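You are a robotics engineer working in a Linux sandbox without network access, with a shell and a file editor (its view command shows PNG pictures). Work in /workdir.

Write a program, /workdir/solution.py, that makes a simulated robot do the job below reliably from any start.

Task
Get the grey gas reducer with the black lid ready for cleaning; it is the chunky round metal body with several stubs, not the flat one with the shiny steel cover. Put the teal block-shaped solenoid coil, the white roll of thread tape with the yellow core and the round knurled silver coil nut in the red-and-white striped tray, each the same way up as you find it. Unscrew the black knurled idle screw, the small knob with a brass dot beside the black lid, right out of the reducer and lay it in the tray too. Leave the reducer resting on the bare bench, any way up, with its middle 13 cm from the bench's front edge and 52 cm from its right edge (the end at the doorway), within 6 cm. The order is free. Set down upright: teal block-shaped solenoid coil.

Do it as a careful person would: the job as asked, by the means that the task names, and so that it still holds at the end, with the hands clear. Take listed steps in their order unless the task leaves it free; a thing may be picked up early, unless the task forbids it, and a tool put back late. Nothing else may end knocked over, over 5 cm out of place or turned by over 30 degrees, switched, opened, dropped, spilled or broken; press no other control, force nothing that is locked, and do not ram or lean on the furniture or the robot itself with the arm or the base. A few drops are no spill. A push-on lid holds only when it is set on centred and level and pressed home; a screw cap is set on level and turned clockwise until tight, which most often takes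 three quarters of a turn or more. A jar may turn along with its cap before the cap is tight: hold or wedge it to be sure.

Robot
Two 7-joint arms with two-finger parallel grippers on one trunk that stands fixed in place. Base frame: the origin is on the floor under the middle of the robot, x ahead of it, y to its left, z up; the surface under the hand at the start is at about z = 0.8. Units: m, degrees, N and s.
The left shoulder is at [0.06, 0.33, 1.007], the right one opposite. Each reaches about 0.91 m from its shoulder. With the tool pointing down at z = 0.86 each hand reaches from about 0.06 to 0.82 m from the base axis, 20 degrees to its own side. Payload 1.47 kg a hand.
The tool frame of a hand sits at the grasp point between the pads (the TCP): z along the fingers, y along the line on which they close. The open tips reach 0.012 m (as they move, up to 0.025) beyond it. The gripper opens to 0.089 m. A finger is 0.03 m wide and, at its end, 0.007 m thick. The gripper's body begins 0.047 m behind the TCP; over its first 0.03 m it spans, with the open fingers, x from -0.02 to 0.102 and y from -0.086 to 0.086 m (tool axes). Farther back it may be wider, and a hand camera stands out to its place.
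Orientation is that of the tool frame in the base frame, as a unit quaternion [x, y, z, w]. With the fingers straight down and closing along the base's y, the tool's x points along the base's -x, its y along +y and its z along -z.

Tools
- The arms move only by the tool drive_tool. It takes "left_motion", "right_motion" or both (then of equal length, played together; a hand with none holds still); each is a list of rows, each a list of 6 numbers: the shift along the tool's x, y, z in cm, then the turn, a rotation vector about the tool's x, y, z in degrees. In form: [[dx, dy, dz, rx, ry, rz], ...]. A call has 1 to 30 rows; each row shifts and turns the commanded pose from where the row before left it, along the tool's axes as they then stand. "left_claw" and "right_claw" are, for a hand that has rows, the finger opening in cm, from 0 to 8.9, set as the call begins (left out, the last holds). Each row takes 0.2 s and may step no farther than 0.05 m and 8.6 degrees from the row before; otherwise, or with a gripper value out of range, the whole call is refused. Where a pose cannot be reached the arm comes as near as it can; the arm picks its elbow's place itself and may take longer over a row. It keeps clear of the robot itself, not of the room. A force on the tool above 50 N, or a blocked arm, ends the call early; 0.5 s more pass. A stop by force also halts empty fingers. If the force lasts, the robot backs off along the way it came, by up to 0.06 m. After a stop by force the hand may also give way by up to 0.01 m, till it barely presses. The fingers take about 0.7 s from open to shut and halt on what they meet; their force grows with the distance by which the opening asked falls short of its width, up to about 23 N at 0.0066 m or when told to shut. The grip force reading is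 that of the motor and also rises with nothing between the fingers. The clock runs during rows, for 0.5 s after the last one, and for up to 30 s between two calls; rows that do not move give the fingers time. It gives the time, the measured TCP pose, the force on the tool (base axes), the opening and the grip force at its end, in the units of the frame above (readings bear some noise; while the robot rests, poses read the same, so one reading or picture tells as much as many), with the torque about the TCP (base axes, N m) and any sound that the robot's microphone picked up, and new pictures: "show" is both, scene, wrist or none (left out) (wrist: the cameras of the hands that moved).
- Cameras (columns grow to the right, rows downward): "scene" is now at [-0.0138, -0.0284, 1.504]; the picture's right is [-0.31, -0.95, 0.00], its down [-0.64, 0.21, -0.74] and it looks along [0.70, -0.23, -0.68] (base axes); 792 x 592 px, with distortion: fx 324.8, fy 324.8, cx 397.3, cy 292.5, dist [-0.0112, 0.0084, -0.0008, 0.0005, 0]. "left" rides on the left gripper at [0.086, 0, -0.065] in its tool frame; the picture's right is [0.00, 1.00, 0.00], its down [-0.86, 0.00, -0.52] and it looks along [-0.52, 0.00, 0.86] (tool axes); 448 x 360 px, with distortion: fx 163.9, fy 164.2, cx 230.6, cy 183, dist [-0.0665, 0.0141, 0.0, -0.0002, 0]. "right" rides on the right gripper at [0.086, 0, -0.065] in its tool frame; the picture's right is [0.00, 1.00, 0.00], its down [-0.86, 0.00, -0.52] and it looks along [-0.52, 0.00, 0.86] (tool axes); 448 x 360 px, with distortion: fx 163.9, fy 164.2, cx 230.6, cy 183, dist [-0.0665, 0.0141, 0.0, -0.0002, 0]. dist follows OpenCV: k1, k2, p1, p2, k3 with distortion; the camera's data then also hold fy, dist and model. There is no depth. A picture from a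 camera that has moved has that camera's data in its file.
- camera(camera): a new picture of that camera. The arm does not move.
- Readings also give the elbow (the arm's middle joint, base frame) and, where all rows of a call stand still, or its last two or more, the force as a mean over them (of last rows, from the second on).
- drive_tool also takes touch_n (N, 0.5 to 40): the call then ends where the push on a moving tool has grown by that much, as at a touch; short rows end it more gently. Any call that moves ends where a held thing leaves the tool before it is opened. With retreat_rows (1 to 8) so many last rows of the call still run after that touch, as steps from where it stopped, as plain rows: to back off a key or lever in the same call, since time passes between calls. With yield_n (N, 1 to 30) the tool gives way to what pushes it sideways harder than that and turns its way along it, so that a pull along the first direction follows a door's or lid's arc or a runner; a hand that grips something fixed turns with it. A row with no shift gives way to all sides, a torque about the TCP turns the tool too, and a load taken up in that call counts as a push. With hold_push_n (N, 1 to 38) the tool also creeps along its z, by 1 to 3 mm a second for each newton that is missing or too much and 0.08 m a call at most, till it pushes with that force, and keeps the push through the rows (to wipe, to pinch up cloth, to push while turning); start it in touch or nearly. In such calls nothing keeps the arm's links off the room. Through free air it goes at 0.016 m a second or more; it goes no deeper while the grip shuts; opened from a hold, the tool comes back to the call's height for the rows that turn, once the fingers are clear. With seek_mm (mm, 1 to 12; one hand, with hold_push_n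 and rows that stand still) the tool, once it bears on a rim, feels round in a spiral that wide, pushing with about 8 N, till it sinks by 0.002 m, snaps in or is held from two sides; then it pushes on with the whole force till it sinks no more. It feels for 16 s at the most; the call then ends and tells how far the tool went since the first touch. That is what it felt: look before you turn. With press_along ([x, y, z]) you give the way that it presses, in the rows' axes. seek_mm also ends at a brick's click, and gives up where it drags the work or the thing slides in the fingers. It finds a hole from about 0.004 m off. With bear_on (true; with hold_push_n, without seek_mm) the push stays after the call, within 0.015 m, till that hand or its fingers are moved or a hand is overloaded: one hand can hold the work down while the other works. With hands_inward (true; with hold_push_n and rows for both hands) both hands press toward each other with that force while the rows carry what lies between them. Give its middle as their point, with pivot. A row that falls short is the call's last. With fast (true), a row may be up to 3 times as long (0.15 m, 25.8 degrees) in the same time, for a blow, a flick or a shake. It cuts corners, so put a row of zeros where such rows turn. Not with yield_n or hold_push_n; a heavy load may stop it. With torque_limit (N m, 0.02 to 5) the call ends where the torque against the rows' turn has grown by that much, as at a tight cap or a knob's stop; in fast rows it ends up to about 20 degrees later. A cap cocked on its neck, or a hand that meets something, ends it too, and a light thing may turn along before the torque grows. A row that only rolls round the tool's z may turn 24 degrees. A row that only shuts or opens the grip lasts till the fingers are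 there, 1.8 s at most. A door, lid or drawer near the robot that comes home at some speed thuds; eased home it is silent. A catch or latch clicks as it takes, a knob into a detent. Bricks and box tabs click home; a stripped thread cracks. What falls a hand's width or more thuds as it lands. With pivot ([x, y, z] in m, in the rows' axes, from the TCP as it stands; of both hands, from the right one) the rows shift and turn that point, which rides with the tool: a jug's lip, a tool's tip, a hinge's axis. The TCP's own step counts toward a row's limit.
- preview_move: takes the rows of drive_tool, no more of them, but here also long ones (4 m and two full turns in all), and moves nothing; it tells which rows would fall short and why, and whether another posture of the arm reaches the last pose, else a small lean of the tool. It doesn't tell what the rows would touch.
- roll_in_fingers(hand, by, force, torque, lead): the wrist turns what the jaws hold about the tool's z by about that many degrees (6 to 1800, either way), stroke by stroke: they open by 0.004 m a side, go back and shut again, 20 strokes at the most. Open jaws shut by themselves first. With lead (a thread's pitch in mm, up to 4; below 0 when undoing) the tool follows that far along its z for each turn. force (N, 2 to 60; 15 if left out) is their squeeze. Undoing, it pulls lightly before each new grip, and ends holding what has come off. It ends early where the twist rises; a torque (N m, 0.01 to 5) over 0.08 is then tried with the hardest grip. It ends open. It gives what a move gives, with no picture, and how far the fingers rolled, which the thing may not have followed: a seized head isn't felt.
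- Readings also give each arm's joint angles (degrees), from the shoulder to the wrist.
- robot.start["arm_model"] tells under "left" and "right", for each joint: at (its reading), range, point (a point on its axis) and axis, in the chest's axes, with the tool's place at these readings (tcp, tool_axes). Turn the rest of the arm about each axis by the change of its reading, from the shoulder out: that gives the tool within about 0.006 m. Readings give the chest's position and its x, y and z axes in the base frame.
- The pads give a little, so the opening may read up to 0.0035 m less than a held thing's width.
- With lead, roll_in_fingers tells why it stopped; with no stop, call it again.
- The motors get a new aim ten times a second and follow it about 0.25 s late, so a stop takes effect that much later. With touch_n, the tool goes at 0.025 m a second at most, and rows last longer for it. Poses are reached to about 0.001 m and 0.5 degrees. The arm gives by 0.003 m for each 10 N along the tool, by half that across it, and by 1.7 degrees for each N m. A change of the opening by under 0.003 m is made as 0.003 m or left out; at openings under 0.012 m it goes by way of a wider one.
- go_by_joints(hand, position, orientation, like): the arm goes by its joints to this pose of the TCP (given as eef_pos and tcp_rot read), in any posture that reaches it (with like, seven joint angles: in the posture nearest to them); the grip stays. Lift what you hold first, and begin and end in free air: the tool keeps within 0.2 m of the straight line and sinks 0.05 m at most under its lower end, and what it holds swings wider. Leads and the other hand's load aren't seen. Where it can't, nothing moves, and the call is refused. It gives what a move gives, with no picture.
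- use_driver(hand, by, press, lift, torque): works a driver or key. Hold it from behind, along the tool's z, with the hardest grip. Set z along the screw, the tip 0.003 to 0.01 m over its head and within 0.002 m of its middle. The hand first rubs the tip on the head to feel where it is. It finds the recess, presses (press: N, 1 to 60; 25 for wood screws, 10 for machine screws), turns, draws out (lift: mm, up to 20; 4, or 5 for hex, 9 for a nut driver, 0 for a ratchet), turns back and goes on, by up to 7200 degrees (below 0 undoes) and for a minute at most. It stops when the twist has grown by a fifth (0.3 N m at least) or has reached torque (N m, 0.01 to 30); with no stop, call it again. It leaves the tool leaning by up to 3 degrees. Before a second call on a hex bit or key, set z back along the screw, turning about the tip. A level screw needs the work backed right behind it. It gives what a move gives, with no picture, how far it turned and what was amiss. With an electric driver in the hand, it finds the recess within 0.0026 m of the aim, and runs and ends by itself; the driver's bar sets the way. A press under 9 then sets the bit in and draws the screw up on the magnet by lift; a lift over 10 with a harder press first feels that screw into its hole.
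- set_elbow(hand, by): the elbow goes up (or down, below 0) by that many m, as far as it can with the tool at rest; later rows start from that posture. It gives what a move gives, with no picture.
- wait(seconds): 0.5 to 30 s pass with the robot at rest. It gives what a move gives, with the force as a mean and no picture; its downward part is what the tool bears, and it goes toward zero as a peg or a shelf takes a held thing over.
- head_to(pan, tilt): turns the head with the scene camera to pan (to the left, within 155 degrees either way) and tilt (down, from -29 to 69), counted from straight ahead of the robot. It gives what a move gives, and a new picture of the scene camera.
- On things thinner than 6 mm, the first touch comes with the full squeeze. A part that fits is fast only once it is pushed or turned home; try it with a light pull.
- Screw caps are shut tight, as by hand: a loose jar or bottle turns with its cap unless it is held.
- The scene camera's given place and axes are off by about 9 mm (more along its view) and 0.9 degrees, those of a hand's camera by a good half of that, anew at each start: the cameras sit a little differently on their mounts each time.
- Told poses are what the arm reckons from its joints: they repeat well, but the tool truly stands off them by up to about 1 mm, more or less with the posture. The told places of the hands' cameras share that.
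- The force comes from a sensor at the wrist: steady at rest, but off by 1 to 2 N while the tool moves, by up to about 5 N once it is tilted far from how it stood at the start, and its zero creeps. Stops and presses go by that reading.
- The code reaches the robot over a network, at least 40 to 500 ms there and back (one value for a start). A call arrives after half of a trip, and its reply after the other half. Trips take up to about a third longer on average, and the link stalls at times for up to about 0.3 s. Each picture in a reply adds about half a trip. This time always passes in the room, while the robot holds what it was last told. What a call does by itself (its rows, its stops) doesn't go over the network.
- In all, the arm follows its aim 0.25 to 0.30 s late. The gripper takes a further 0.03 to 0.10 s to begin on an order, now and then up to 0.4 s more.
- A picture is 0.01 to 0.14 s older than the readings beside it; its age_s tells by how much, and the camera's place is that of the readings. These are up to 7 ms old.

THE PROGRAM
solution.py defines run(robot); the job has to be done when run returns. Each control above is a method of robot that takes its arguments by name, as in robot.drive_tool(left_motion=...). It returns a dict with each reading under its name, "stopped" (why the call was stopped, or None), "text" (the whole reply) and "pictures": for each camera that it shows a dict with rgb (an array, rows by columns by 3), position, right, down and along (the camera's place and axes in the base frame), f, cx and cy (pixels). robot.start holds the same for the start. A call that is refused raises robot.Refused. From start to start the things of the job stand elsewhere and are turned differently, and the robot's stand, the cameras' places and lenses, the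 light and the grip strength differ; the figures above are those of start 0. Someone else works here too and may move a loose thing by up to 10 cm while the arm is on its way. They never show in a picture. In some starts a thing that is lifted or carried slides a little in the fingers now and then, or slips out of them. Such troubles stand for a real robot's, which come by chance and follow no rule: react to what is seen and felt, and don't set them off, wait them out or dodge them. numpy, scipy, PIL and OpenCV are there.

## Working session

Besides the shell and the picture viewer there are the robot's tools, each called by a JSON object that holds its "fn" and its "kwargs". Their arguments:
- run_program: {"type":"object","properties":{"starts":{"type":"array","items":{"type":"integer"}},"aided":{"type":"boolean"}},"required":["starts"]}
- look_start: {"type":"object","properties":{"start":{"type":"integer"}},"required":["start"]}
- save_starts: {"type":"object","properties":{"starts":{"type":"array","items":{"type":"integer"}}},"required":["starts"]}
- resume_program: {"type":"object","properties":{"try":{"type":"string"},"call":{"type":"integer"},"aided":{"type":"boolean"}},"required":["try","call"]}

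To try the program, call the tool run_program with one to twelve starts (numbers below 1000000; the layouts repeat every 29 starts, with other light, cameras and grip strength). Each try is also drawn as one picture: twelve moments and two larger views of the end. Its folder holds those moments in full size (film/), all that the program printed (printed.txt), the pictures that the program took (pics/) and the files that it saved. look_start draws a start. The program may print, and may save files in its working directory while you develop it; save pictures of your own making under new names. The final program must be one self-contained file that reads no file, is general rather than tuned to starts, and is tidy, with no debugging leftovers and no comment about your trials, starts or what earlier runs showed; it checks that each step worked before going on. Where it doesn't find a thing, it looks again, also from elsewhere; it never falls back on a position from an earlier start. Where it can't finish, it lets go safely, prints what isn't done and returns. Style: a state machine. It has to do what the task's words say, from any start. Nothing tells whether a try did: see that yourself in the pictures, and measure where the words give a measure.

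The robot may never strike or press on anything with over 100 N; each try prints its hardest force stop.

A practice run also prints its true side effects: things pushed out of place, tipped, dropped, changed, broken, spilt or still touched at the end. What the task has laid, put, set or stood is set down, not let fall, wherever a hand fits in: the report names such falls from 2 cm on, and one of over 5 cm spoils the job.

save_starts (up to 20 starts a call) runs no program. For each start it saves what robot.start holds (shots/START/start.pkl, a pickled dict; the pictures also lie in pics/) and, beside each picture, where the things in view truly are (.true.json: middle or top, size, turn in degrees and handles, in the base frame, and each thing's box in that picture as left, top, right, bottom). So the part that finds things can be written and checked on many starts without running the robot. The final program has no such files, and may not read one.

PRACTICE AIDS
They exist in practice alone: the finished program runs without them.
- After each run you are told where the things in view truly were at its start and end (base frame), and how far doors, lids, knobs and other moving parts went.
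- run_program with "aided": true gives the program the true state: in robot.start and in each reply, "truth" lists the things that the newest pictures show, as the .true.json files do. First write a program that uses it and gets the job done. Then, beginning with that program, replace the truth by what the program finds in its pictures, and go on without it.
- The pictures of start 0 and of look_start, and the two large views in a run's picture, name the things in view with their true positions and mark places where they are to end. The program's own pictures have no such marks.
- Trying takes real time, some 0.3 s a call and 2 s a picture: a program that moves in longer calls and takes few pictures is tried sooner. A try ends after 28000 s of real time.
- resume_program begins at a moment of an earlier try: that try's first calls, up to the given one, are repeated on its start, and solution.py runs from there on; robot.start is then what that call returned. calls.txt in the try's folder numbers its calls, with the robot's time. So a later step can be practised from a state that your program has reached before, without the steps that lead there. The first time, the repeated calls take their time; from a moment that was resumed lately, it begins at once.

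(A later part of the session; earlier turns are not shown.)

```bash
cd /workdir; grep -n "" runs/048_start200/log.txt | sed -n '/526.5/,$p' | cut -c1-220 | head -200
```

```text
91: 526.5    ~ screw [0.702, 0.054, 0.922] -163.0 61 -> [0.697, 0.032, 0.935] -163.0 61
92: 526.5 CARRY screw
93: 526.5    carry  foot 0.838 heading -90 slot [ 54. -20.  11.]
94: 533.3    ~ screw [0.697, 0.032, 0.935] -163.0 61 -> [0.624, 0.014, 0.882] 127.0 30
95: 539.9    ~ screw [0.624, 0.014, 0.882] 127.0 30 -> [0.513, -0.007, 0.828] 32.0 56
96: 540.5    ~ screw [0.513, -0.007, 0.828] 32.0 56 -> [0.488, 0.007, 0.82] 123.0 180
97: 540.5    go right [ 0.483 -0.017  0.869] err 58.6 mm 74.4 deg [ 39  34   1  86 -18  72  65] stopped in row 1 (right hand): the held thing left the tool; the commanded pose is now the measured one
98: 540.5 SETBACK stopped in row 1 (right hand): the held thing left the tool; the commanded pose is now the measured one
99: 540.5 RECOVER screw
100: 540.5    recover [ 0.5403 -0.007   0.8742] 0.0088 [ 1.  -0.3 -0.2] stopped in row 1 (right hand): the held thing left the tool; the commanded pose is now the measured one
101: 543.9 CHOOSE screw
102: 543.9 SEARCH screw
103: 558.2    saw screw 4 views 0.45/80 BAD err [   6.6 -176.7   -5.8] yaw 0.0 tilt 0/180 rival 0.34/66 at [ 0.508 -0.144  0.81 ]
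104: 558.2 CHOOSE screw
105: 558.2 APPROACH_PART screw
106: 558.2    plan right [ 0.493 -0.185  0.831] heading 90 lean 0 w 0.034 open 0.054 bench loose
107: 565.5    saw screw 1 views 0.33/18 BAD err [   8.5 -171.9   -5.8] yaw 0.0 tilt 0/180 rival 0.27/14 at [ 0.494 -0.178  0.814]
108: 565.5 PICK_PART screw
109: 566.8    saw screw 1 views 0.36/19 BAD err [   9.2 -170.3   -5.8] yaw 0.0 tilt 0/180 
110: 568.1 CHOOSE screw
111: 568.1 APPROACH_PART screw
112: 568.1    POSTPONE screw
113: 568.1 CHOOSE screw
114: 568.1 GRIP_REDUCER reducer
115: 581.1    saw reducer 3 views 0.68/128 err [-1.2  0.1 -0.2] yaw 0.0 tilt 61/61 
116: 583.4    saw reducer 1 views 0.54/36 err [-0.6  0.6 -0.2] yaw -1.2 tilt 61/61 
117: 583.4    saw reducer 4 views 0.66/163 err [-1.   0.8  0.4] yaw -0.1 tilt 61/61 
118: 590.4    short 0.6 0.5 [-1.7  0.5  1.7] [  -3.4   77.2   59.2   51.9    1.1   37.  -164.9]
119: 592.1    width 0.0752 [-1.52  0.55  1.7 ]
120: 592.1 CARRY reducer
121: 592.1    carry bench foot 0.820 heading -177 slot [241.   1.  52.]
122: 596.6    go right [0.774 0.076 0.903] err 9.1 mm 1.2 deg [  -3   76   58   52    1   38 -164] time_s: 596.6
123:left_eef_pos: [0.4289, 0.5882, 1.0968]
124:left_tcp_rot: [0.954, 0.301, 0.0, -0.002]
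125:left_force: [0.1, -0.5, -0.1]
126:left_torque: [0.08, 0.02, -0.01]
127:left_opening: 0.0887
128:left_grip_force: 0.1
129:left_joint angles: [-29.8, -5.3, -4.8, 101.5, -0.7, 83.8, 0.6]
130:left_elbow: [0.08, 0.3458, 1.304]
131:rig
132: 596.6 SETBACK the right hand fell short of its aim
133: 596.6 RECOVER reducer
134: 596.6    recover [0.7717 0.0769 0.8946] 0.0747 [ -2.5   0.6 -12.5] None
135: 600.5    ~ reducer [0.781, 0.084, 0.863] 169.0 56 -> [0.778, 0.08, 0.858] 168.0 60
136: 601.9    sunk 6.3 [-2.2  0.6  1.3]
137: 603.9 CHOOSE reducer
138: 603.9 SEARCH reducer
139: 613.0    go right [ 0.722 -0.024  1.002] err 2.4 mm 0.3 deg [ -12   56   53   57   -2   65 -148] 
140: 613.0    saw reducer 3 views 0.59/125 err [ 0.5  1.  -1.2] yaw 0.8 tilt 61/61 rival 0.39/49 at [0.831 0.037 0.868]
141: 613.0 CHOOSE reducer
142: 613.0 GRIP_REDUCER reducer
143: 626.3    saw reducer 3 views 0.65/124 err [-1.   1.4 -0.5] yaw 1.0 tilt 61/61 
144: 628.6    saw reducer 1 views 0.53/36 err [ 0.8  1.7 -0.5] yaw 0.0 tilt 61/61 
145: 628.6    saw reducer 4 views 0.65/160 err [-0.4  1.1 -0.1] yaw 0.8 tilt 61/61 
146: 635.6    short 0.6 0.3 [-2.1  0.2  1.3] [  -3.9   76.6   58.7   52.7    2.2   37.6 -166.7]
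147: 637.4    width 0.0747 [-1.62  0.2   1.83]
148: 637.4 CARRY reducer
149: 637.4    carry bench foot 0.820 heading -177 slot [241.   1.  52.]
150: 641.9    ~ reducer [0.777, 0.08, 0.857] 168.0 61 -> [0.776, 0.08, 0.863] 168.0 60
151: 641.9    go right [0.771 0.073 0.904] err 6.4 mm 1.0 deg [  -4   76   58   53    2   38 -166] time_s: 641.9
152:left_eef_pos: [0.4289, 0.5881, 1.0968]
153:left_tcp_rot: [0.954, 0.301, 0.0, -0.002]
154:left_force: [-0.1, -0.1, -0.1]
155:left_torque: [0.02, 0.0, -0.02]
156:left_opening: 0.0887
157:left_grip_force: 0.1
158:left_joint angles: [-29.8, -5.3, -4.8, 101.5, -0.7, 83.8, 0.6]
159:left_elbow: [0.08, 0.346, 1.3039]
160:rig
161: 643.9    ~ reducer [0.776, 0.08, 0.863] 168.0 60 -> [0.767, 0.083, 0.879] 169.0 61
162: 643.9    go right [0.76  0.076 0.907] err 6.3 mm 0.5 deg [  -7   74   60   59    3   36 -166] time_s: 643.9
163:left_eef_pos: [0.429, 0.5879, 1.0967]
164:left_tcp_rot: [0.954, 0.301, 0.0, -0.002]
165:left_force: [0.0, -0.3, -0.1]
166:left_torque: [0.05, 0.02, -0.02]
167:left_opening: 0.0887
168:left_grip_force: 0.1
169:left_joint angles: [-29.8, -5.3, -4.8, 101.5, -0.7, 83.8, 0.6]
170:left_elbow: [0.08, 0.346, 1.3039]
171:righ
172: 645.1    ~ reducer [0.767, 0.083, 0.879] 169.0 61 -> [0.733, 0.092, 0.872] 170.0 61
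173: 646.2    ~ reducer [0.733, 0.092, 0.872] 170.0 61 -> [0.699, 0.103, 0.873] 172.0 61
174: 648.2    ~ reducer [0.699, 0.103, 0.873] 172.0 61 -> [0.664, 0.113, 0.873] 173.0 60
175: 649.6    ~ reducer [0.664, 0.113, 0.873] 173.0 60 -> [0.63, 0.122, 0.872] 175.0 60
176: 650.8    ~ reducer [0.63, 0.122, 0.872] 175.0 60 -> [0.598, 0.132, 0.873] 176.0 61
177: 652.1    ~ reducer [0.598, 0.132, 0.873] 176.0 61 -> [0.564, 0.141, 0.873] 178.0 61
178: 653.2    ~ reducer [0.564, 0.141, 0.873] 178.0 61 -> [0.53, 0.151, 0.873] 180.0 61
179: 654.6    ~ reducer [0.53, 0.151, 0.873] 180.0 61 -> [0.496, 0.161, 0.873] -179.0 60
180: 656.5    ~ reducer [0.496, 0.161, 0.873] -179.0 60 -> [0.463, 0.17, 0.872] -177.0 61
181: 656.5 SET_DOWN reducer
182: 659.0    ~ reducer [0.463, 0.17, 0.872] -177.0 61 -> [0.463, 0.171, 0.853] -178.0 61
183: 659.0    down True [-0.   0.4 -0.4] [ 0.5  1.1 -8.2] 0.0747
184: 662.0    sunk -2.9 [-1.42 -0.1   0.56]
185: 664.0    saw reducer 1 views 0.50/34 err [-1.8 -0.5  0.3] yaw -0.3 tilt 61/61 
186: 664.0 CHOOSE reducer
187: 664.0 APPROACH_PART screw
188: 664.0    POSTPONE screw
189: 664.0 CHOOSE screw
190: 664.0 APPROACH_PART screw
191: 664.0    POSTPONE screw
192: 664.0 CHOOSE screw
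193: 664.0 APPROACH_PART screw
194: 664.0    POSTPONE screw
195: 664.0 CHOOSE screw
196: 664.0 APPROACH_PART screw
197: 664.0    POSTPONE screw
198: 664.0 CHOOSE screw
199: 664.0 APPROACH_PART screw
200: 664.0    POSTPONE screw
201: 664.0 CHOOSE screw
202: 664.0 INSPECT screw
203: 703.1    saw reducer 3 views 0.68/150 err [-0.5  1.6 -0.2] yaw -0.0 tilt 62/61 
204: 724.0    saw tray 4 views 0.64/254 err [ 3.5  0.2 -0.8] yaw 0.0 tilt 0/0 
205: 724.0    saw tape 4 views 0.69/163 err [ 1.   0.2 -1.6] yaw 0.0 tilt 1/0 
206: 724.0    saw coil 4 views 0.58/194 err [-0.3 -0.4 -1.5] yaw -1.1 tilt 1/0 
207: 724.0    saw nut 4 views 0.68/124 err [ 0.7  0.5 -2.1] yaw 0.0 tilt 0/0 
208: 724.0 CHOOSE screw
209: 724.0 FINISH screw
```

```bash
cd /workdir; cat src/05_things.py src/40_plan.py src/35_looks.py
```

```text
# ---------------------------------------------------------------- the things

# A thing's frame has its origin in its middle; the screw's lies in its knob and the tray's in its foot. The x axis
# runs along the tray, toward the coil's terminals and toward the screw's tip.
# A part's step is the angle between the ways in which it can be gripped, its slot the place in the tray meant for it.
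Part = namedtuple("Part", "width height step slot")
PARTS = {"tape": Part(0.055, 0.016, 15, (0.002, 0.0)),
         "coil": Part(0.036, 0.039, 90, (-0.050, 0.0)),
         "nut": Part(0.020, 0.013, 15, (0.058, 0.022)),
         "screw": Part(0.0186, 0.0186, 90, (0.046, -0.016))}
ROUND_PARTS = ("tape", "nut")
KNOB_HALF, SCREW_TIP, THREAD_LENGTH, STROKE_LEAD = 0.007, 0.025, 0.011, 0.001 / 6
TRAY_FLOOR, TRAY_RIM = 0.002, 0.021
TRAY_INSIDE, TRAY_OUTSIDE = np.array([0.085, 0.044]), np.array([0.096, 0.056])  # half lengths

# The reducer has its z along the stubs and the screw, and its lid facing -y. It rests on the rim of its drum and
# two rear pins, which gives it this stance on a level top.
REDUCER_STANCE = Pose(0.052 * Z, turn_about(X, -61))
KNOB_TOP = np.array([0.0718, -0.0342, 0.0645])
DRUM_GRIP, DRUM_WIDTH = np.array([0.004, -0.026, 0.025]), 0.075
# Its cylinders in mm: the axis, the other two coordinates of the axis, the two ends, the radius.
REDUCER_CYLINDERS = [
    ("y", (3.5, -20.5), -48, 2, 69), ("y", (3.5, -20.5), 2, 6, 72), ("y", (3.5, -20.5), -58, -48, 66),
    ("y", (71.8, 18.5), -59, 4, 13.7), ("y", (71.8, 18.5), -63.5, -59, 7),
    ("z", (71.8, -34.2), 18, 64.5, 10), ("z", (3.5, -23), 45, 66, 12.5),
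    ("z", (40.5, -23), 30, 53, 14), ("z", (40.5, -23), 53, 93, 7.8),
    ("z", (-33.5, -23), 30, 53, 14), ("z", (-33.5, -23), 53, 93, 7.8),
    ("z", (-70, -26), 0, 55, 13), ("z", (-70, -26), 55, 94, 6),
    ("y", (32.3, 10.5), 6, 30, 8), ("y", (32.3, 10.5), 30, 63.5, 4),
    ("y", (-25, 10), 6, 30, 10), ("y", (-25, 10), 30, 62, 4),
] + [("y", 73.3 * level(bolt)[:2] + (3.5, -20.5), -55, 6, 5) for bolt in range(0, 360, 60)]


def cylinder_surface(radius, low, high, spacing=0.003):
    """Points on a cylinder round the z axis."""
    rings = [(radius, z) for z in np.linspace(low, high, int((high - low) / spacing) + 2)]
    rings += itertools.product(np.linspace(0, radius, int(radius / spacing) + 2)[:-1], (low, high))
    return np.array([r * level(azimuth) + z * Z for r, z in rings
                     for azimuth in np.linspace(0, 360, int(2 * np.pi * r / spacing) + 1, endpoint=False)])


def box_surface(low, high, spacing=0.003):
    axes = [np.linspace(a, b, int((b - a) / spacing) + 2) for a, b in zip(low, high)]
    grid = np.stack(np.meshgrid(*axes), -1).reshape(-1, 3)
    return grid[(np.isclose(grid, low) | np.isclose(grid, high)).any(1)]


def reducer_surface():
    points = []
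    for axis, (a, b), low, high, radius in REDUCER_CYLINDERS:
        shell = cylinder_surface(radius, low, high, 4.0) + [a, b, 0]
        points.append(shell[:, [0, 2, 1]] if axis == "y" else shell)
    return np.vstack(points) / 1000


def tray_surface():
    (a, b), (c, d) = TRAY_INSIDE, TRAY_OUTSIDE
    walls = [box_surface((a, -d, 0.0), (c, d, TRAY_RIM)), box_surface((-c, b, 0.0), (c, d, TRAY_RIM))]
    return np.vstack(walls + [wall * [-1, -1, 1] for wall in walls])


SURFACES = {
    "tape": cylinder_surface(0.0275, -0.008, 0.008),
    "nut": cylinder_surface(0.0105, -0.0065, 0.0065),
    "coil": np.vstack([box_surface((-0.020, -0.018, -0.0195), (0.020, 0.018, 0.0195)),
                       box_surface((0.020, -0.011, 0.007), (0.031, 0.011, 0.011))]),
    "screw": np.vstack([cylinder_surface(0.0093, -0.007, 0.007), cylinder_surface(0.0035, 0.007, 0.025)])[:, ::-1],
    "tray": tray_surface(),
    "reducer": reducer_surface(),
}
TAPE_SHAFT = cylinder_surface(0.030, TRAY_FLOOR, 0.04) + (*PARTS["tape"].slot, 0)  # its way down into the tray
# What the hands keep away from, as seen from the bench's corner: the clutter at its back and the door post.
SURROUNDINGS = np.vstack([box_surface((0.66, 0.0, 0.0), (0.661, 1.0, 0.5), 0.02),
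                          box_surface((0.45, -0.1, 0.0), (0.66, 0.0, 0.6), 0.02)])


def foot_of(name, pose):
    """The height of a thing's lowest point."""
    return placed(SURFACES[name], pose)[:, 2].min()


def standing(name, R, point):
    """The pose of a thing that is turned by R and has its foot on the level of this point, its middle above it."""
    return Pose(point - foot_of(name, Pose(np.zeros(3), R)) * Z, R)


def as_spheres(points, every=3):
    return np.column_stack([points[::every], np.zeros(len(points[::every]))])


class Obstacles:
    """The surfaces of known things and further points, for keeping clear of them."""

    def __init__(self, poses, points=()):
        surfaces = [placed(SURFACES[name], pose) for name, pose in poses.items()]
        self.tree = cKDTree(np.vstack([*surfaces, *points, np.zeros(3)]))

    def clearance(self, spheres, poses):
        """The least distance of the spheres (x, y, z, radius) from any thing, over these poses."""
        centres = np.stack([placed(spheres[:, :3], pose) for pose in poses])
        return float((np.minimum(self.tree.query(centres, distance_upper_bound=0.1)[0], 0.1) - spheres[:, 3]).min())


# ---------------------------------------------------------------- planning

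Grasp = namedtuple("Grasp", "arm pose width opening loose")  # loose: good only for moving the part as it lies
# A thing in the fingers: its surface in the tool frame, the tool's pose in the frame of the thing as it will rest,
# and, after a loose grasp, the attitude in which it is to be set down again.
Hold = namedtuple("Hold", "name width load tool lying", defaults=[None])
GRASP_PLAY, TIGHT_PLAY, RELEASE_PLAY, KNOB_PLAY = 0.020, 0.008, 0.007, 0.013  # the fingers' gap beyond a thing's width
# By how much of its top a tall part is taken: as a rule, where the tray's wall is in the way, and to stand it up.
GRIP_BAND, NARROW_BAND, WIDE_BAND = 0.020, 0.011, 0.032
HOVER = 0.075
KNOB_DEPTH = 0.017  # from the TCP to the top of the knob while it is screwed in


def is_upright(pose):
    return tilt_of(pose.R) < 1


def in_tray(pose, tray):
    return bool((abs(relative(pose, tray).p[:2]) < TRAY_INSIDE).all())


def hold_of(name, pose, tool, width, loose=False):
    load = placed(SURFACES[name], relative(pose, tool))
    return Hold(name, width, load, relative(tool, pose), pose.R if loose else None)


def drawn_screw(width):
    """The screw as it comes out of the reducer. It is laid down tip first, leaning, and sinks onto its side."""
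    middle = KNOB_DEPTH - THREAD_LENGTH + KNOB_HALF
    load = placed(SURFACES["screw"], Pose(middle * Z, turn_about(Y, -90)))
    tip = Pose(SCREW_TIP * X + (0.002 - PARTS["screw"].height / 2) * Z, downward(0, 40))
    return Hold("screw", width, load, backed(tip, middle + SCREW_TIP))


def knob_grip(reducer):
    """The tool pose from which a stroke begins; the fingers pass the next stub at both ends of it."""
    return compose(reducer, Pose(KNOB_TOP + KNOB_DEPTH * Z, downward(0) @ rz(50)))


def drum_grip(reducer):
    return compose(reducer, Pose(DRUM_GRIP, downward(0)))


def above_bench(hand, pose):
    body = hand[hand[:, 2] < -0.04]
    return (placed(body[:, :3], pose)[:, 2] - body[:, 3]).min() > MAT_Z + 0.005


def shuts_freely(tool, width, play, obstacles):
    """Whether nothing else would get between the fingers along with the part."""
    return all(obstacles.clearance(hand_shape(width + share * play), [tool]) > 0 for share in (0.0, 0.5))


def seated(name, pose, R, up, band, play):
    """Grasps (tool pose, width, by how much the pads reach past the middle) turned by R that take a part by a band at
    its top; up points to that top. They go as deep as the ground allows, both here and where it is set down."""
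    points = SURFACES[name] @ pose.R.T
    across, heights = points @ R[:, 1], points @ up
    width = np.ptp(across)
    middle = up * (heights.max() - min(band, np.ptp(heights)) / 2) + R[:, 1] * (across.min() + across.max()) / 2
    aside = np.linspace(-0.011, 0.011, 23)
    depth = np.full(len(aside), 0.013)
    for top, deepest in ((Z, np.inf), (up, band / 2)):
        slope, height = top @ R, ((middle - points) @ top).max()
        corners = 0.015 * abs(slope[0]) + aside * slope[0] + ((width + play) / 2 + 0.007) * abs(slope[1])
        depth = np.minimum(depth, (min(height - 0.002, deepest) - corners) / -slope[2])
    reach = np.minimum(depth, 0.015 - abs(aside))
    for i in {int(np.argmax(reach - 0.01 * abs(aside))), 0, 3, len(aside) - 4, len(aside) - 1}:
        if reach[i] > 0.002:
            tool = Pose(pose.p + middle - R @ [aside[i], 0, fingertip(width) - depth[i]], R)
            yield tool, width, reach[i] - 0.1 * abs(aside[i])


def part_grasps(name, pose, loose, arms, obstacles):
    """The grasps that have room round a part, the best first."""
    axes, options = np.eye(3) if loose else pose.R, []
    as_it_is, tall = loose or is_upright(pose), PARTS[name].height > GRIP_BAND
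    bands = (GRIP_BAND, NARROW_BAND if as_it_is else WIDE_BAND) if tall else (GRIP_BAND,)
    for heading, tilt in itertools.product(range(0, 360, 15 if loose else PARTS[name].step),
                                           (0, 15, 30, 45) if as_it_is else range(-20, 75, 10)):
        R = axes @ downward(heading, tilt)
        lean, seats = 180 - tilt_of(R), []
        for band, play in itertools.product(bands, (GRASP_PLAY, TIGHT_PLAY)) if lean < 75 else ():
            for tool, width, reach in seated(name, pose, R, axes[:, 2], band, play):
                hand = hand_shape(width + play)
                room = obstacles.clearance(hand, [backed(tool, back) for back in (0.0, 0.012, 0.025, 0.05, HOVER)])
                if room > 0.001 and above_bench(hand, tool) and shuts_freely(tool, width, play, obstacles):
                    cost = 2 * (width - play - band) - min(room, 0.025) - 2 * min(reach, 0.006)
                    seats.append((cost + 0.0002 * (abs(tilt) + lean), tool, width, play))
        for arm in arms if seats else ():
            cost, tool, width, play = min(seats, key=lambda seat: seat[0])
            twist = abs(wrap(heading_of(R) - arm.bearing(tool)))
            if twist < 160:
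                cost += 0.00005 * twist + 0.012 * (arm.side > 0)
                options.append((cost, Grasp(arm, tool, width, width + play, loose)))
    return [grasp for _, grasp in sorted(options, key=lambda option: option[0])]


def places(name, ground, wanted, limits, attitudes, obstacles, margin=0.003):
    """Poses on the level of ground, within limits of it and near wanted, into which a thing can be lowered; each with
    a cost."""
    steps = np.arange(-40, 41) * max(0.004, margin / 3)
    grid = np.add(wanted, np.stack(np.meshgrid(steps, steps), -1).reshape(-1, 2))
    grid = grid[(abs(grid) <= limits).all(1)]
    body, found, points = as_spheres(SURFACES[name]), [], 0
    resting = [standing(name, ground.R @ attitude, np.zeros(3)) for attitude in attitudes]
    for offset in grid[np.argsort(np.linalg.norm(grid - wanted, axis=1))]:
        poses = [shifted(pose, placed(np.append(offset, 0), ground)) for pose in resting]
        rooms = [obstacles.clearance(body, [shifted(pose, rise * Z) for rise in (0.0, 0.013, 0.026)])
                 for pose in (poses[:1] if name in ROUND_PARTS else poses)]
        found += [(pose, 0.15 * np.linalg.norm(offset - wanted) - min(room, 0.005))
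                  for pose, room in zip(poses, itertools.cycle(rooms)) if room > margin]
        points += max(rooms) > margin
        if points == 24:
            break
    return found


def tray_places(name, tray, obstacles):
    part, turns = PARTS[name], range(0, 360, PARTS[name].step)
    return places(name, shifted(tray, TRAY_FLOOR * Z), part.slot, TRAY_INSIDE - part.width / 2,
                  [rz(turn) for turn in turns], obstacles)


def reducer_places(goal, obstacles):
    attitudes = [rz(turn) @ REDUCER_STANCE.R for turn in (198, 183, 213)]
    return places("reducer", goal, (0, 0), (0.025, 0.036), attitudes, obstacles)


def spare_places(name, lying, corner, obstacles):
    """Places along the front of the bench where a part has room to be taken anew, upright or lying as given."""
    attitudes = [rz(turn) @ (np.eye(3) if lying is None else lying) for turn in range(0, 360, 30)]
    strip = compose(corner, Pose(np.array([0.15, 0.33, 0.0]), np.eye(3)))
    return places(name, strip, (0.0, 0.15), (0.05, 0.26), attitudes, obstacles, 0.05)


def carry_way(arm, start, joints, release, hold, obstacles):
    """The lowest clear way from start to a pose above the release, or None."""
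    end = arm.posture(release)
    if end is None:
        return None
    if hold.name == "reducer":
        step, turn, lowest = 0.012, 3.0, 0.015
    else:  # so high that a part that has slid to the fingers' ends still passes the tray's rim
        step, turn, lowest = 0.02, 5.0, TRAY_RIM - 0.007 + min(PARTS[hold.name].height, GRIP_BAND)
    straight = [start] + between(start, release, step, turn, arm.winding(release, end) - arm.winding(start, joints))
    feet = np.array([placed(hold.load, pose)[:, 2].min() for pose in straight]) - MAT_Z
    sinking = np.clip(1 - np.arange(len(straight)) / max(len(straight) / 2, 4), 0, 1)
    shape = np.vstack([hand_shape(hold.width), as_spheres(hold.load)])
    for lift in np.arange(lowest, 0.12, 0.008):
        rises = lift + max(feet[0] - lift, 0) * sinking - feet
        way = [shifted(pose, rise * Z) for pose, rise in zip(straight, rises)]
        if obstacles.clearance(shape, way[:1]) < 0.001 and lift > lowest + 0.02:
            return None
        if obstacles.clearance(shape, way[:3]) > 0.002 and obstacles.clearance(shape, way[3:] or way) > 0.007:
            way = between(start, way[0], step / 2.5, turn) + way
            return None if arm.follows(way[::2] + [release], joints) is None else way
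    return None


def plan_carry(arm, start, joints, hold, targets, obstacles):
    """The pose at which the held thing rests at the best of the targets and the way there, or None."""
    hand, options = hand_shape(hold.width + RELEASE_PLAY), []
    for target, cost in targets:
        release = compose(target, hold.tool)
        heading = heading_of(release.R)
        room = obstacles.clearance(hand, [release, shifted(release, 0.02 * Z)])
        if room > 0 and abs(wrap(heading - arm.bearing(release))) < 160 and above_bench(hand, release):
            turn = abs(wrap(heading - heading_of(start.R)))
            stretch = max(release.R[:, 2] @ level(arm.bearing(release)), 0)  # a straight wrist tends to flip over
            awkward = 0 if hold.name == "reducer" else 0.00001 * turn + 0.01 * stretch
            options.append((cost - min(room, 0.008) + awkward, release))
    tried = Counter()
    for _, release in sorted(options, key=lambda option: option[0]):
        heading = round(heading_of(release.R))
        tried[heading] += 1
        way = carry_way(arm, start, joints, release, hold, obstacles) if tried[heading] <= 2 else None
        if way:
            return release, way
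    return None


def plan_grasp(name, pose, loose, arms, targets, obstacles):
    """The best grasp from which the part can be taken to one of the targets, or None."""
    for grasp in part_grasps(name, pose, loose, arms, obstacles)[:40]:
        joints = grasp.arm.follows([grasp.pose], grasp.arm.posture(backed(grasp.pose, HOVER)))
        hold = hold_of(name, pose, grasp.pose, grasp.width)
        if joints is not None and plan_carry(grasp.arm, grasp.pose, joints, hold, targets, obstacles):
            return grasp
    return None


# ---------------------------------------------------------------- finding the things

# A look of a thing: its edges; a mark on it, and the flat blob as which the mark shows from above; how roughly
# (m) the blob is looked for; the attitudes that the thing may lie in and the step (degrees) in which they are turned;
# what a fit may change; the least agreement that counts as seen.
Look = namedtuple("Look", "edges mark blob spread attitudes step freedom least")
UPRIGHT = [np.eye(3)]


def blob(radius, contrast):
    return circle((0, 0, 0), Z, radius, contrast)


def dark_cylinder(radius, half):
    return silhouette(*(circle(half * end, end, radius, -3 * LIGHT, 24, outline=True) for end in (Z, -Z)))


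def tape_look():
    edges = joined(circle(8 * Z, Z, 18.5, 3 * YELLOW, 32), circle(8 * Z, Z, 13.3, -2 * LIGHT, 12),
                   circle(8 * Z, Z, 28, 2 * LIGHT, 24, outline=True))
    return Look(edges, 0.008 * Z, blob(18, 3 * YELLOW), 0.004, UPRIGHT + [turn_about(X, 35)], 30, "xyzab", 0.5)


def coil_looks():
    x, y, z = 19.4 * X, 17.6 * Y, 18.6 * Z
    faces = [rectangle(sign * centre, sign * u, v, -3 * RED, 4, outline=True)
             for centre, u, v in ((z, x, y), (x, y, z), (y, z, x)) for sign in (-1, 1)]
    terminals = [rectangle((26.6, side * 8, 10), 4.1 * X, 3.1 * Y, LIGHT + YELLOW, 2) for side in (-1, 1)]
    edges = joined(circle(20 * Z, Z, 12, 3 * RED, 24), circle(20 * Z, Z, 5.3, -2 * LIGHT, 16), *faces, *terminals)
    tipped = [turn_about(X, 90), turn_about(X, -90), turn_about(Y, -90), turn_about(Y, 69)]
    return [Look(edges, 0.02 * Z, blob(12, 3 * RED), 0.003, UPRIGHT, 10, "xyzabc", 0.45),
            Look(edges, np.zeros(3), blob(21, -2 * RED), 0.006, tipped, 15, "xyzabc", 0.45)]


def nut_looks():
    """Light on a dark ground, where the middle circle speaks against a spanner's ring, or dark in the tray."""
    top = 6.5 * Z
    hole = circle(top, Z, 3.7, -3 * LIGHT)
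    light = joined(hole, circle(top, Z, 7.2, 1.5 * LIGHT, 10), circle(top, Z, 11, 3 * LIGHT, 24))
    dark = joined(hole, dark_cylinder(11, 6.5))
    return [Look(light, top / 1000, light, 0.002, UPRIGHT, 360, "xyz", 0.5),
            Look(dark, np.zeros(3), blob(11, -3 * LIGHT), 0.004, UPRIGHT, 360, "xyz", 0.45)]


def screw_look(knob):
    edges = joined(rectangle((0, 0, 0), 7.5 * X, 9.3 * Y, knob, 5),
                   rectangle(18.3 * X, 6.3 * X, 3.3 * Y, 4 * YELLOW, 7))
    return Look(edges, 0.0183 * X, blob(4, 4 * YELLOW), 0.003, UPRIGHT, 15, "xyzc", 0.4)


def tray_look():
    edges = silhouette(rectangle(21 * Z, 99 * X, 55.6 * Y, 1.5 * (LIGHT + RED), 24, outline=True),
                       rectangle(0 * Z, -96 * X, 53 * Y, 1.5 * (LIGHT + RED), 24, outline=True))
    return Look(edges, 0.01 * Z, blob(80, LIGHT), 0.032, UPRIGHT, 10, "xyzc", 0.46)


def reducer_look():
    plug = np.array([71.5, -61.4, 20.8])
    bores = [joined(circle(centre, Z, inner, -2 * LIGHT, 12), circle(centre, Z, outer, 2 * LIGHT, 12, outline=True))
             for centre, inner, outer in (((41.1, -22.1, 93.9), 3.8, 8.0), ((-32.3, -22.3, 94.9), 3.4, 7.7),
                                          ((3.8, -21.5, 68.0), 7.9, 14.4))]
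    bolts = [circle(centre, -Y, 3.7, 2 * LIGHT, 6)
             for centre in ((75.6, -54.4, -18.4), (40.4, -53.9, 44.9), (-31.9, -54.0, 45.6))]
    edges = joined(*bores, *bolts, circle(plug, -Y, 8, 2 * YELLOW + LIGHT))
    rolled = [turn_about(Y, roll) @ REDUCER_STANCE.R for roll in range(-32, 33, 4)]  # a pin may stand on something
    return Look(edges, plug / 1000, blob(7, 2 * YELLOW + LIGHT), 0.003, rolled, 3, "xyzabc", 0.43)


LOOKS = {"tray": [tray_look()], "reducer": [reducer_look()], "tape": [tape_look()], "coil": coil_looks(),
         "nut": nut_looks(), "screw": [screw_look(-3 * LIGHT), screw_look(3 * LIGHT)]}
KNOB, TRAY = dark_cylinder(9.0, 6.5), LOOKS["tray"][0].edges
BENCH_END = line(0 * X, 300 * X, -Y, Z, -LIGHT, 40)


def settled(name, pose):
    """The pose without a slight lean that is only noise, and not sunk into the bench."""
    if tilt_of(pose.R) < 12:
        yaw = azimuth_of(pose.R[:, 0])
        pose = Pose(pose.p, rz(yaw % 180 if name == "tray" else yaw))
    return pose if name == "reducer" else shifted(pose, max(BENCH_Z - foot_of(name, pose), 0.0) * Z)


def best_fit(name, starts, views, others):
    """Fits the starts (look, pose, spread); of those that show well enough, rest on something and lie in no other
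    thing, the one of which most shows."""
    solids = Obstacles({other: pose for other, pose in others.items() if name != other and "tray" not in (name, other)})
    best, most = None, 0.0
    notes = []  #DEV
    for look, pose, spread in starts:
        freedom = [way for way in look.freedom if len(views) > 1 or way in "xyc"]  # one view tells no height
        while spread > 0.0015:
            pose, spread = refine(look.edges, pose, views, freedom, spread)[0], spread / 2.5
        pose, score = refine(look.edges, pose, views, freedom)
        shown = evidence(look.edges, [pose], views)[0][0]
        notes.append((-0.008 < foot_of(name, pose) - BENCH_Z < 0.03 and solids.clearance(np.zeros((1, 4)), [pose]) > 0.009, score, shown, pose))  #DEV
        if (score > look.least and shown > max(most, 0.1 * min(len(views), 3) * len(look.edges.points))
                and -0.008 < foot_of(name, pose) - BENCH_Z < 0.03
                and solids.clearance(np.zeros((1, 4)), [pose]) > 0.009):
            best, most = pose, shown
    dev_seen(name, best, notes, len(views))  #DEV
    return None if best is None else settled(name, best)


def track(name, pose, views, others, strictness):
    """Where a thing is if it is still about at this pose, else None."""
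    looks = [look._replace(least=strictness * look.least) for look in LOOKS[name]]
    return best_fit(name, [(look, pose, 0.003) for look in looks], views, others)


def search(name, views, low, high, others):
    """Where a thing is between the corners low and high, or None."""
    starts = []
    for look in LOOKS[name]:
        guesses = []
        for attitude in look.attitudes:
            height = placed(look.mark, standing(name, attitude, (BENCH_Z + 0.003) * Z))[2]
            turns = [rz(yaw) @ attitude for yaw in range(0, 360, look.step)]
            for mark in scan(look.blob, views, low, high, height, look.spread):
                poses = [Pose(mark - R @ look.mark, R) for R in turns]
                scores = agreement(look.edges, poses, views, look.spread, doubt=0.7)
                peaks = np.flatnonzero(scores >= np.maximum(np.roll(scores, 1), np.roll(scores, -1)))
                guesses += [(scores[peak], poses[peak]) for peak in peaks]
        guesses.sort(key=lambda guess: -guess[0])
        starts += [(look, pose, look.spread) for _, pose in guesses[:6 + 2 * len(look.attitudes)]]
    return best_fit(name, starts, views, others)


def shows(edges, pose, view, spread):
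    """Whether these edges are at this pose, give or take the spread."""
    log('   shows', agreement(edges, [pose], [view], spread).round(2))  #DEV
    return agreement(edges, [pose], [view], spread)[0] > 0.3


def find_corner(views, low, high):
    """The bench's front right corner, with x along its right edge, or None. That edge is dark against the floor; the
    front edge is the line square to it across which the tones change most, whichever way."""
    fits = [refine(BENCH_END, Pose(point, np.eye(3)), views, "yc", 0.005)
            for point in scan(BENCH_END, views, low, high, BENCH_Z, 0.008)]
    end, score = max(fits, key=lambda fit: fit[1], default=(None, 0.0))
    if score < 0.3:
        return None
    inward = end.R[:, 0]
    corners = end.p + np.outer(np.arange(low[0], high[0], 0.002) - end.p[0], inward)
    lines = corners[:, None] + np.outer(np.arange(0.01, 0.6, 0.004), end.R[:, 1])
    shown = in_sight = 0.0
    for view in views:
        (inside, free_inside), (outside, free_outside) = (view.sample(lines + by * inward) for by in (0.005, -0.005))
        change = ndimage.uniform_filter1d((inside - outside) * (free_inside * free_outside)[..., None], 15, axis=1)
        shown = shown + np.tanh(np.linalg.norm(change * (2, 8, 8), axis=-1)).sum(1)
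        in_sight = in_sight + (free_inside * free_outside).sum(1)
    scores = shown / (in_sight + lines.shape[1])
    log('   corner', corners[np.argmax(scores)].round(3), round(azimuth_of(inward), 1), round(score, 2), scores.max().round(2))  #DEV
    return Pose(corners[np.argmax(scores)], end.R) if scores.max() > 0.5 else None
```

```bash
cd /workdir; ls runs/048_start200; ls runs/048_start200/pics | tail -30; tail -30 runs/048_start200/printed.txt; cat dev/allm.py; cat dev/endm.py
```

```text
calls.txt
film
film.png
log.txt
pics
printed.txt
solution.py
views.pkl
367_right.json
367_right.png
370_right.json
370_right.png
372_right.json
372_right.png
374_right.json
374_right.png
376_right.json
376_right.png
378_right.json
378_right.png
380_right.json
380_right.png
399_right.json
399_right.png
402_right.json
402_right.png
404_right.json
404_right.png
406_right.json
406_right.png
409_right.json
409_right.png
411_right.json
411_right.png
413_right.json
413_right.png
415_right.json
415_right.png
Not done: the idle screw does not lie in the tray.
import sys, glob, numpy as np, cv2, os
r=sys.argv[1]; lo=int(sys.argv[2]); hi=int(sys.argv[3]); cols=int(sys.argv[4]) if len(sys.argv)>4 else 6
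num=lambda f:int(os.path.basename(f).split('_')[0])
fs=[f for f in sorted(glob.glob(f'runs/{r}/pics/*_right.png')+glob.glob(f'runs/{r}/pics/*_left.png'),key=num) if lo<=num(f)<=hi]
ims=[]
w=1860//cols; h=int(w*360/448)
for f in fs:
    im=cv2.imread(f); im=np.uint8(255*(im/255.)**0.7)
    im=cv2.resize(im,(w,h),interpolation=cv2.INTER_AREA)
    cv2.putText(im,os.path.basename(f)[:-4],(4,16),cv2.FONT_HERSHEY_SIMPLEX,0.55,(0,255,0),1); ims.append(im)
while len(ims)%cols: ims.append(np.zeros_like(ims[0]))
cv2.imwrite('dev/m.png',np.vstack([np.hstack(ims[i:i+cols]) for i in range(0,len(ims),cols)]))
print(len(fs))
import sys, glob, numpy as np, cv2, os
# montage of the last four right-camera pictures (tray inspection) of each try
runs = sys.argv[1:]
rows=[]
for r in runs:
    fs = sorted(glob.glob(f'runs/{r}/pics/*_right.png'), key=lambda f:int(os.path.basename(f).split('_')[0]))[-4:]
    ims=[]
    for f in fs:
        im=cv2.imread(f)
        c=im[183-85:183+85, 230-115:230+115]
        c=cv2.resize(c,None,fx=2,fy=2,interpolation=cv2.INTER_CUBIC)
        cv2.putText(c,r+' '+os.path.basename(f)[:3],(4,16),cv2.FONT_HERSHEY_SIMPLEX,0.55,(0,255,0),1)
        ims.append(c)
    rows.append(np.hstack(ims))
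cv2.imwrite('dev/m.png',np.vstack(rows))
```

```bash
cd /workdir; python3 dev/endm.py 048_start200; cp dev/m.png dev/m1.png; ls runs/048_start200/pics/*.png | tr '\n' ' '; python3 dev/allm.py 048_start200 300 345 4
```

```text
runs/048_start200/pics/000_left.png runs/048_start200/pics/000_right.png runs/048_start200/pics/000_scene.png runs/048_start200/pics/004_right.png runs/048_start200/pics/006_right.png runs/048_start200/pics/008_right.png runs/048_start200/pics/011_right.png runs/048_start200/pics/013_right.png runs/048_start200/pics/015_right.png runs/048_start200/pics/018_right.png runs/048_start200/pics/020_right.png runs/048_start200/pics/023_right.png runs/048_start200/pics/025_right.png runs/048_start200/pics/029_right.png runs/048_start200/pics/031_right.png runs/048_start200/pics/034_right.png runs/048_start200/pics/036_right.png runs/048_start200/pics/039_right.png runs/048_start200/pics/041_right.png runs/048_start200/pics/051_right.png runs/048_start200/pics/056_right.png runs/048_start200/pics/060_right.png runs/048_start200/pics/062_right.png runs/048_start200/pics/069_right.png runs/048_start200/pics/073_right.png runs/048_start200/pics/076_right.png runs/048_start200/pics/078_right.png runs/048_start200/pics/084_right.png runs/048_start200/pics/088_right.png runs/048_start200/pics/092_right.png runs/048_start200/pics/094_right.png runs/048_start200/pics/096_right.png runs/048_start200/pics/100_right.png runs/048_start200/pics/337_right.png runs/048_start200/pics/339_right.png runs/048_start200/pics/341_right.png runs/048_start200/pics/343_right.png runs/048_start200/pics/345_right.png runs/048_start200/pics/347_right.png runs/048_start200/pics/350_right.png runs/048_start200/pics/353_right.png runs/048_start200/pics/355_right.png runs/048_start200/pics/357_right.png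 runs/048_start200/pics/367_right.png runs/048_start200/pics/370_right.png runs/048_start200/pics/372_right.png runs/048_start200/pics/374_right.png runs/048_start200/pics/376_right.png runs/048_start200/pics/378_right.png runs/048_start200/pics/380_right.png runs/048_start200/pics/399_right.png runs/048_start200/pics/402_right.png runs/048_start200/pics/404_right.png runs/048_start200/pics/406_right.png runs/048_start200/pics/409_right.png runs/048_start200/pics/411_right.png runs/048_start200/pics/413_right.png runs/048_start200/pics/415_right.png 5
```

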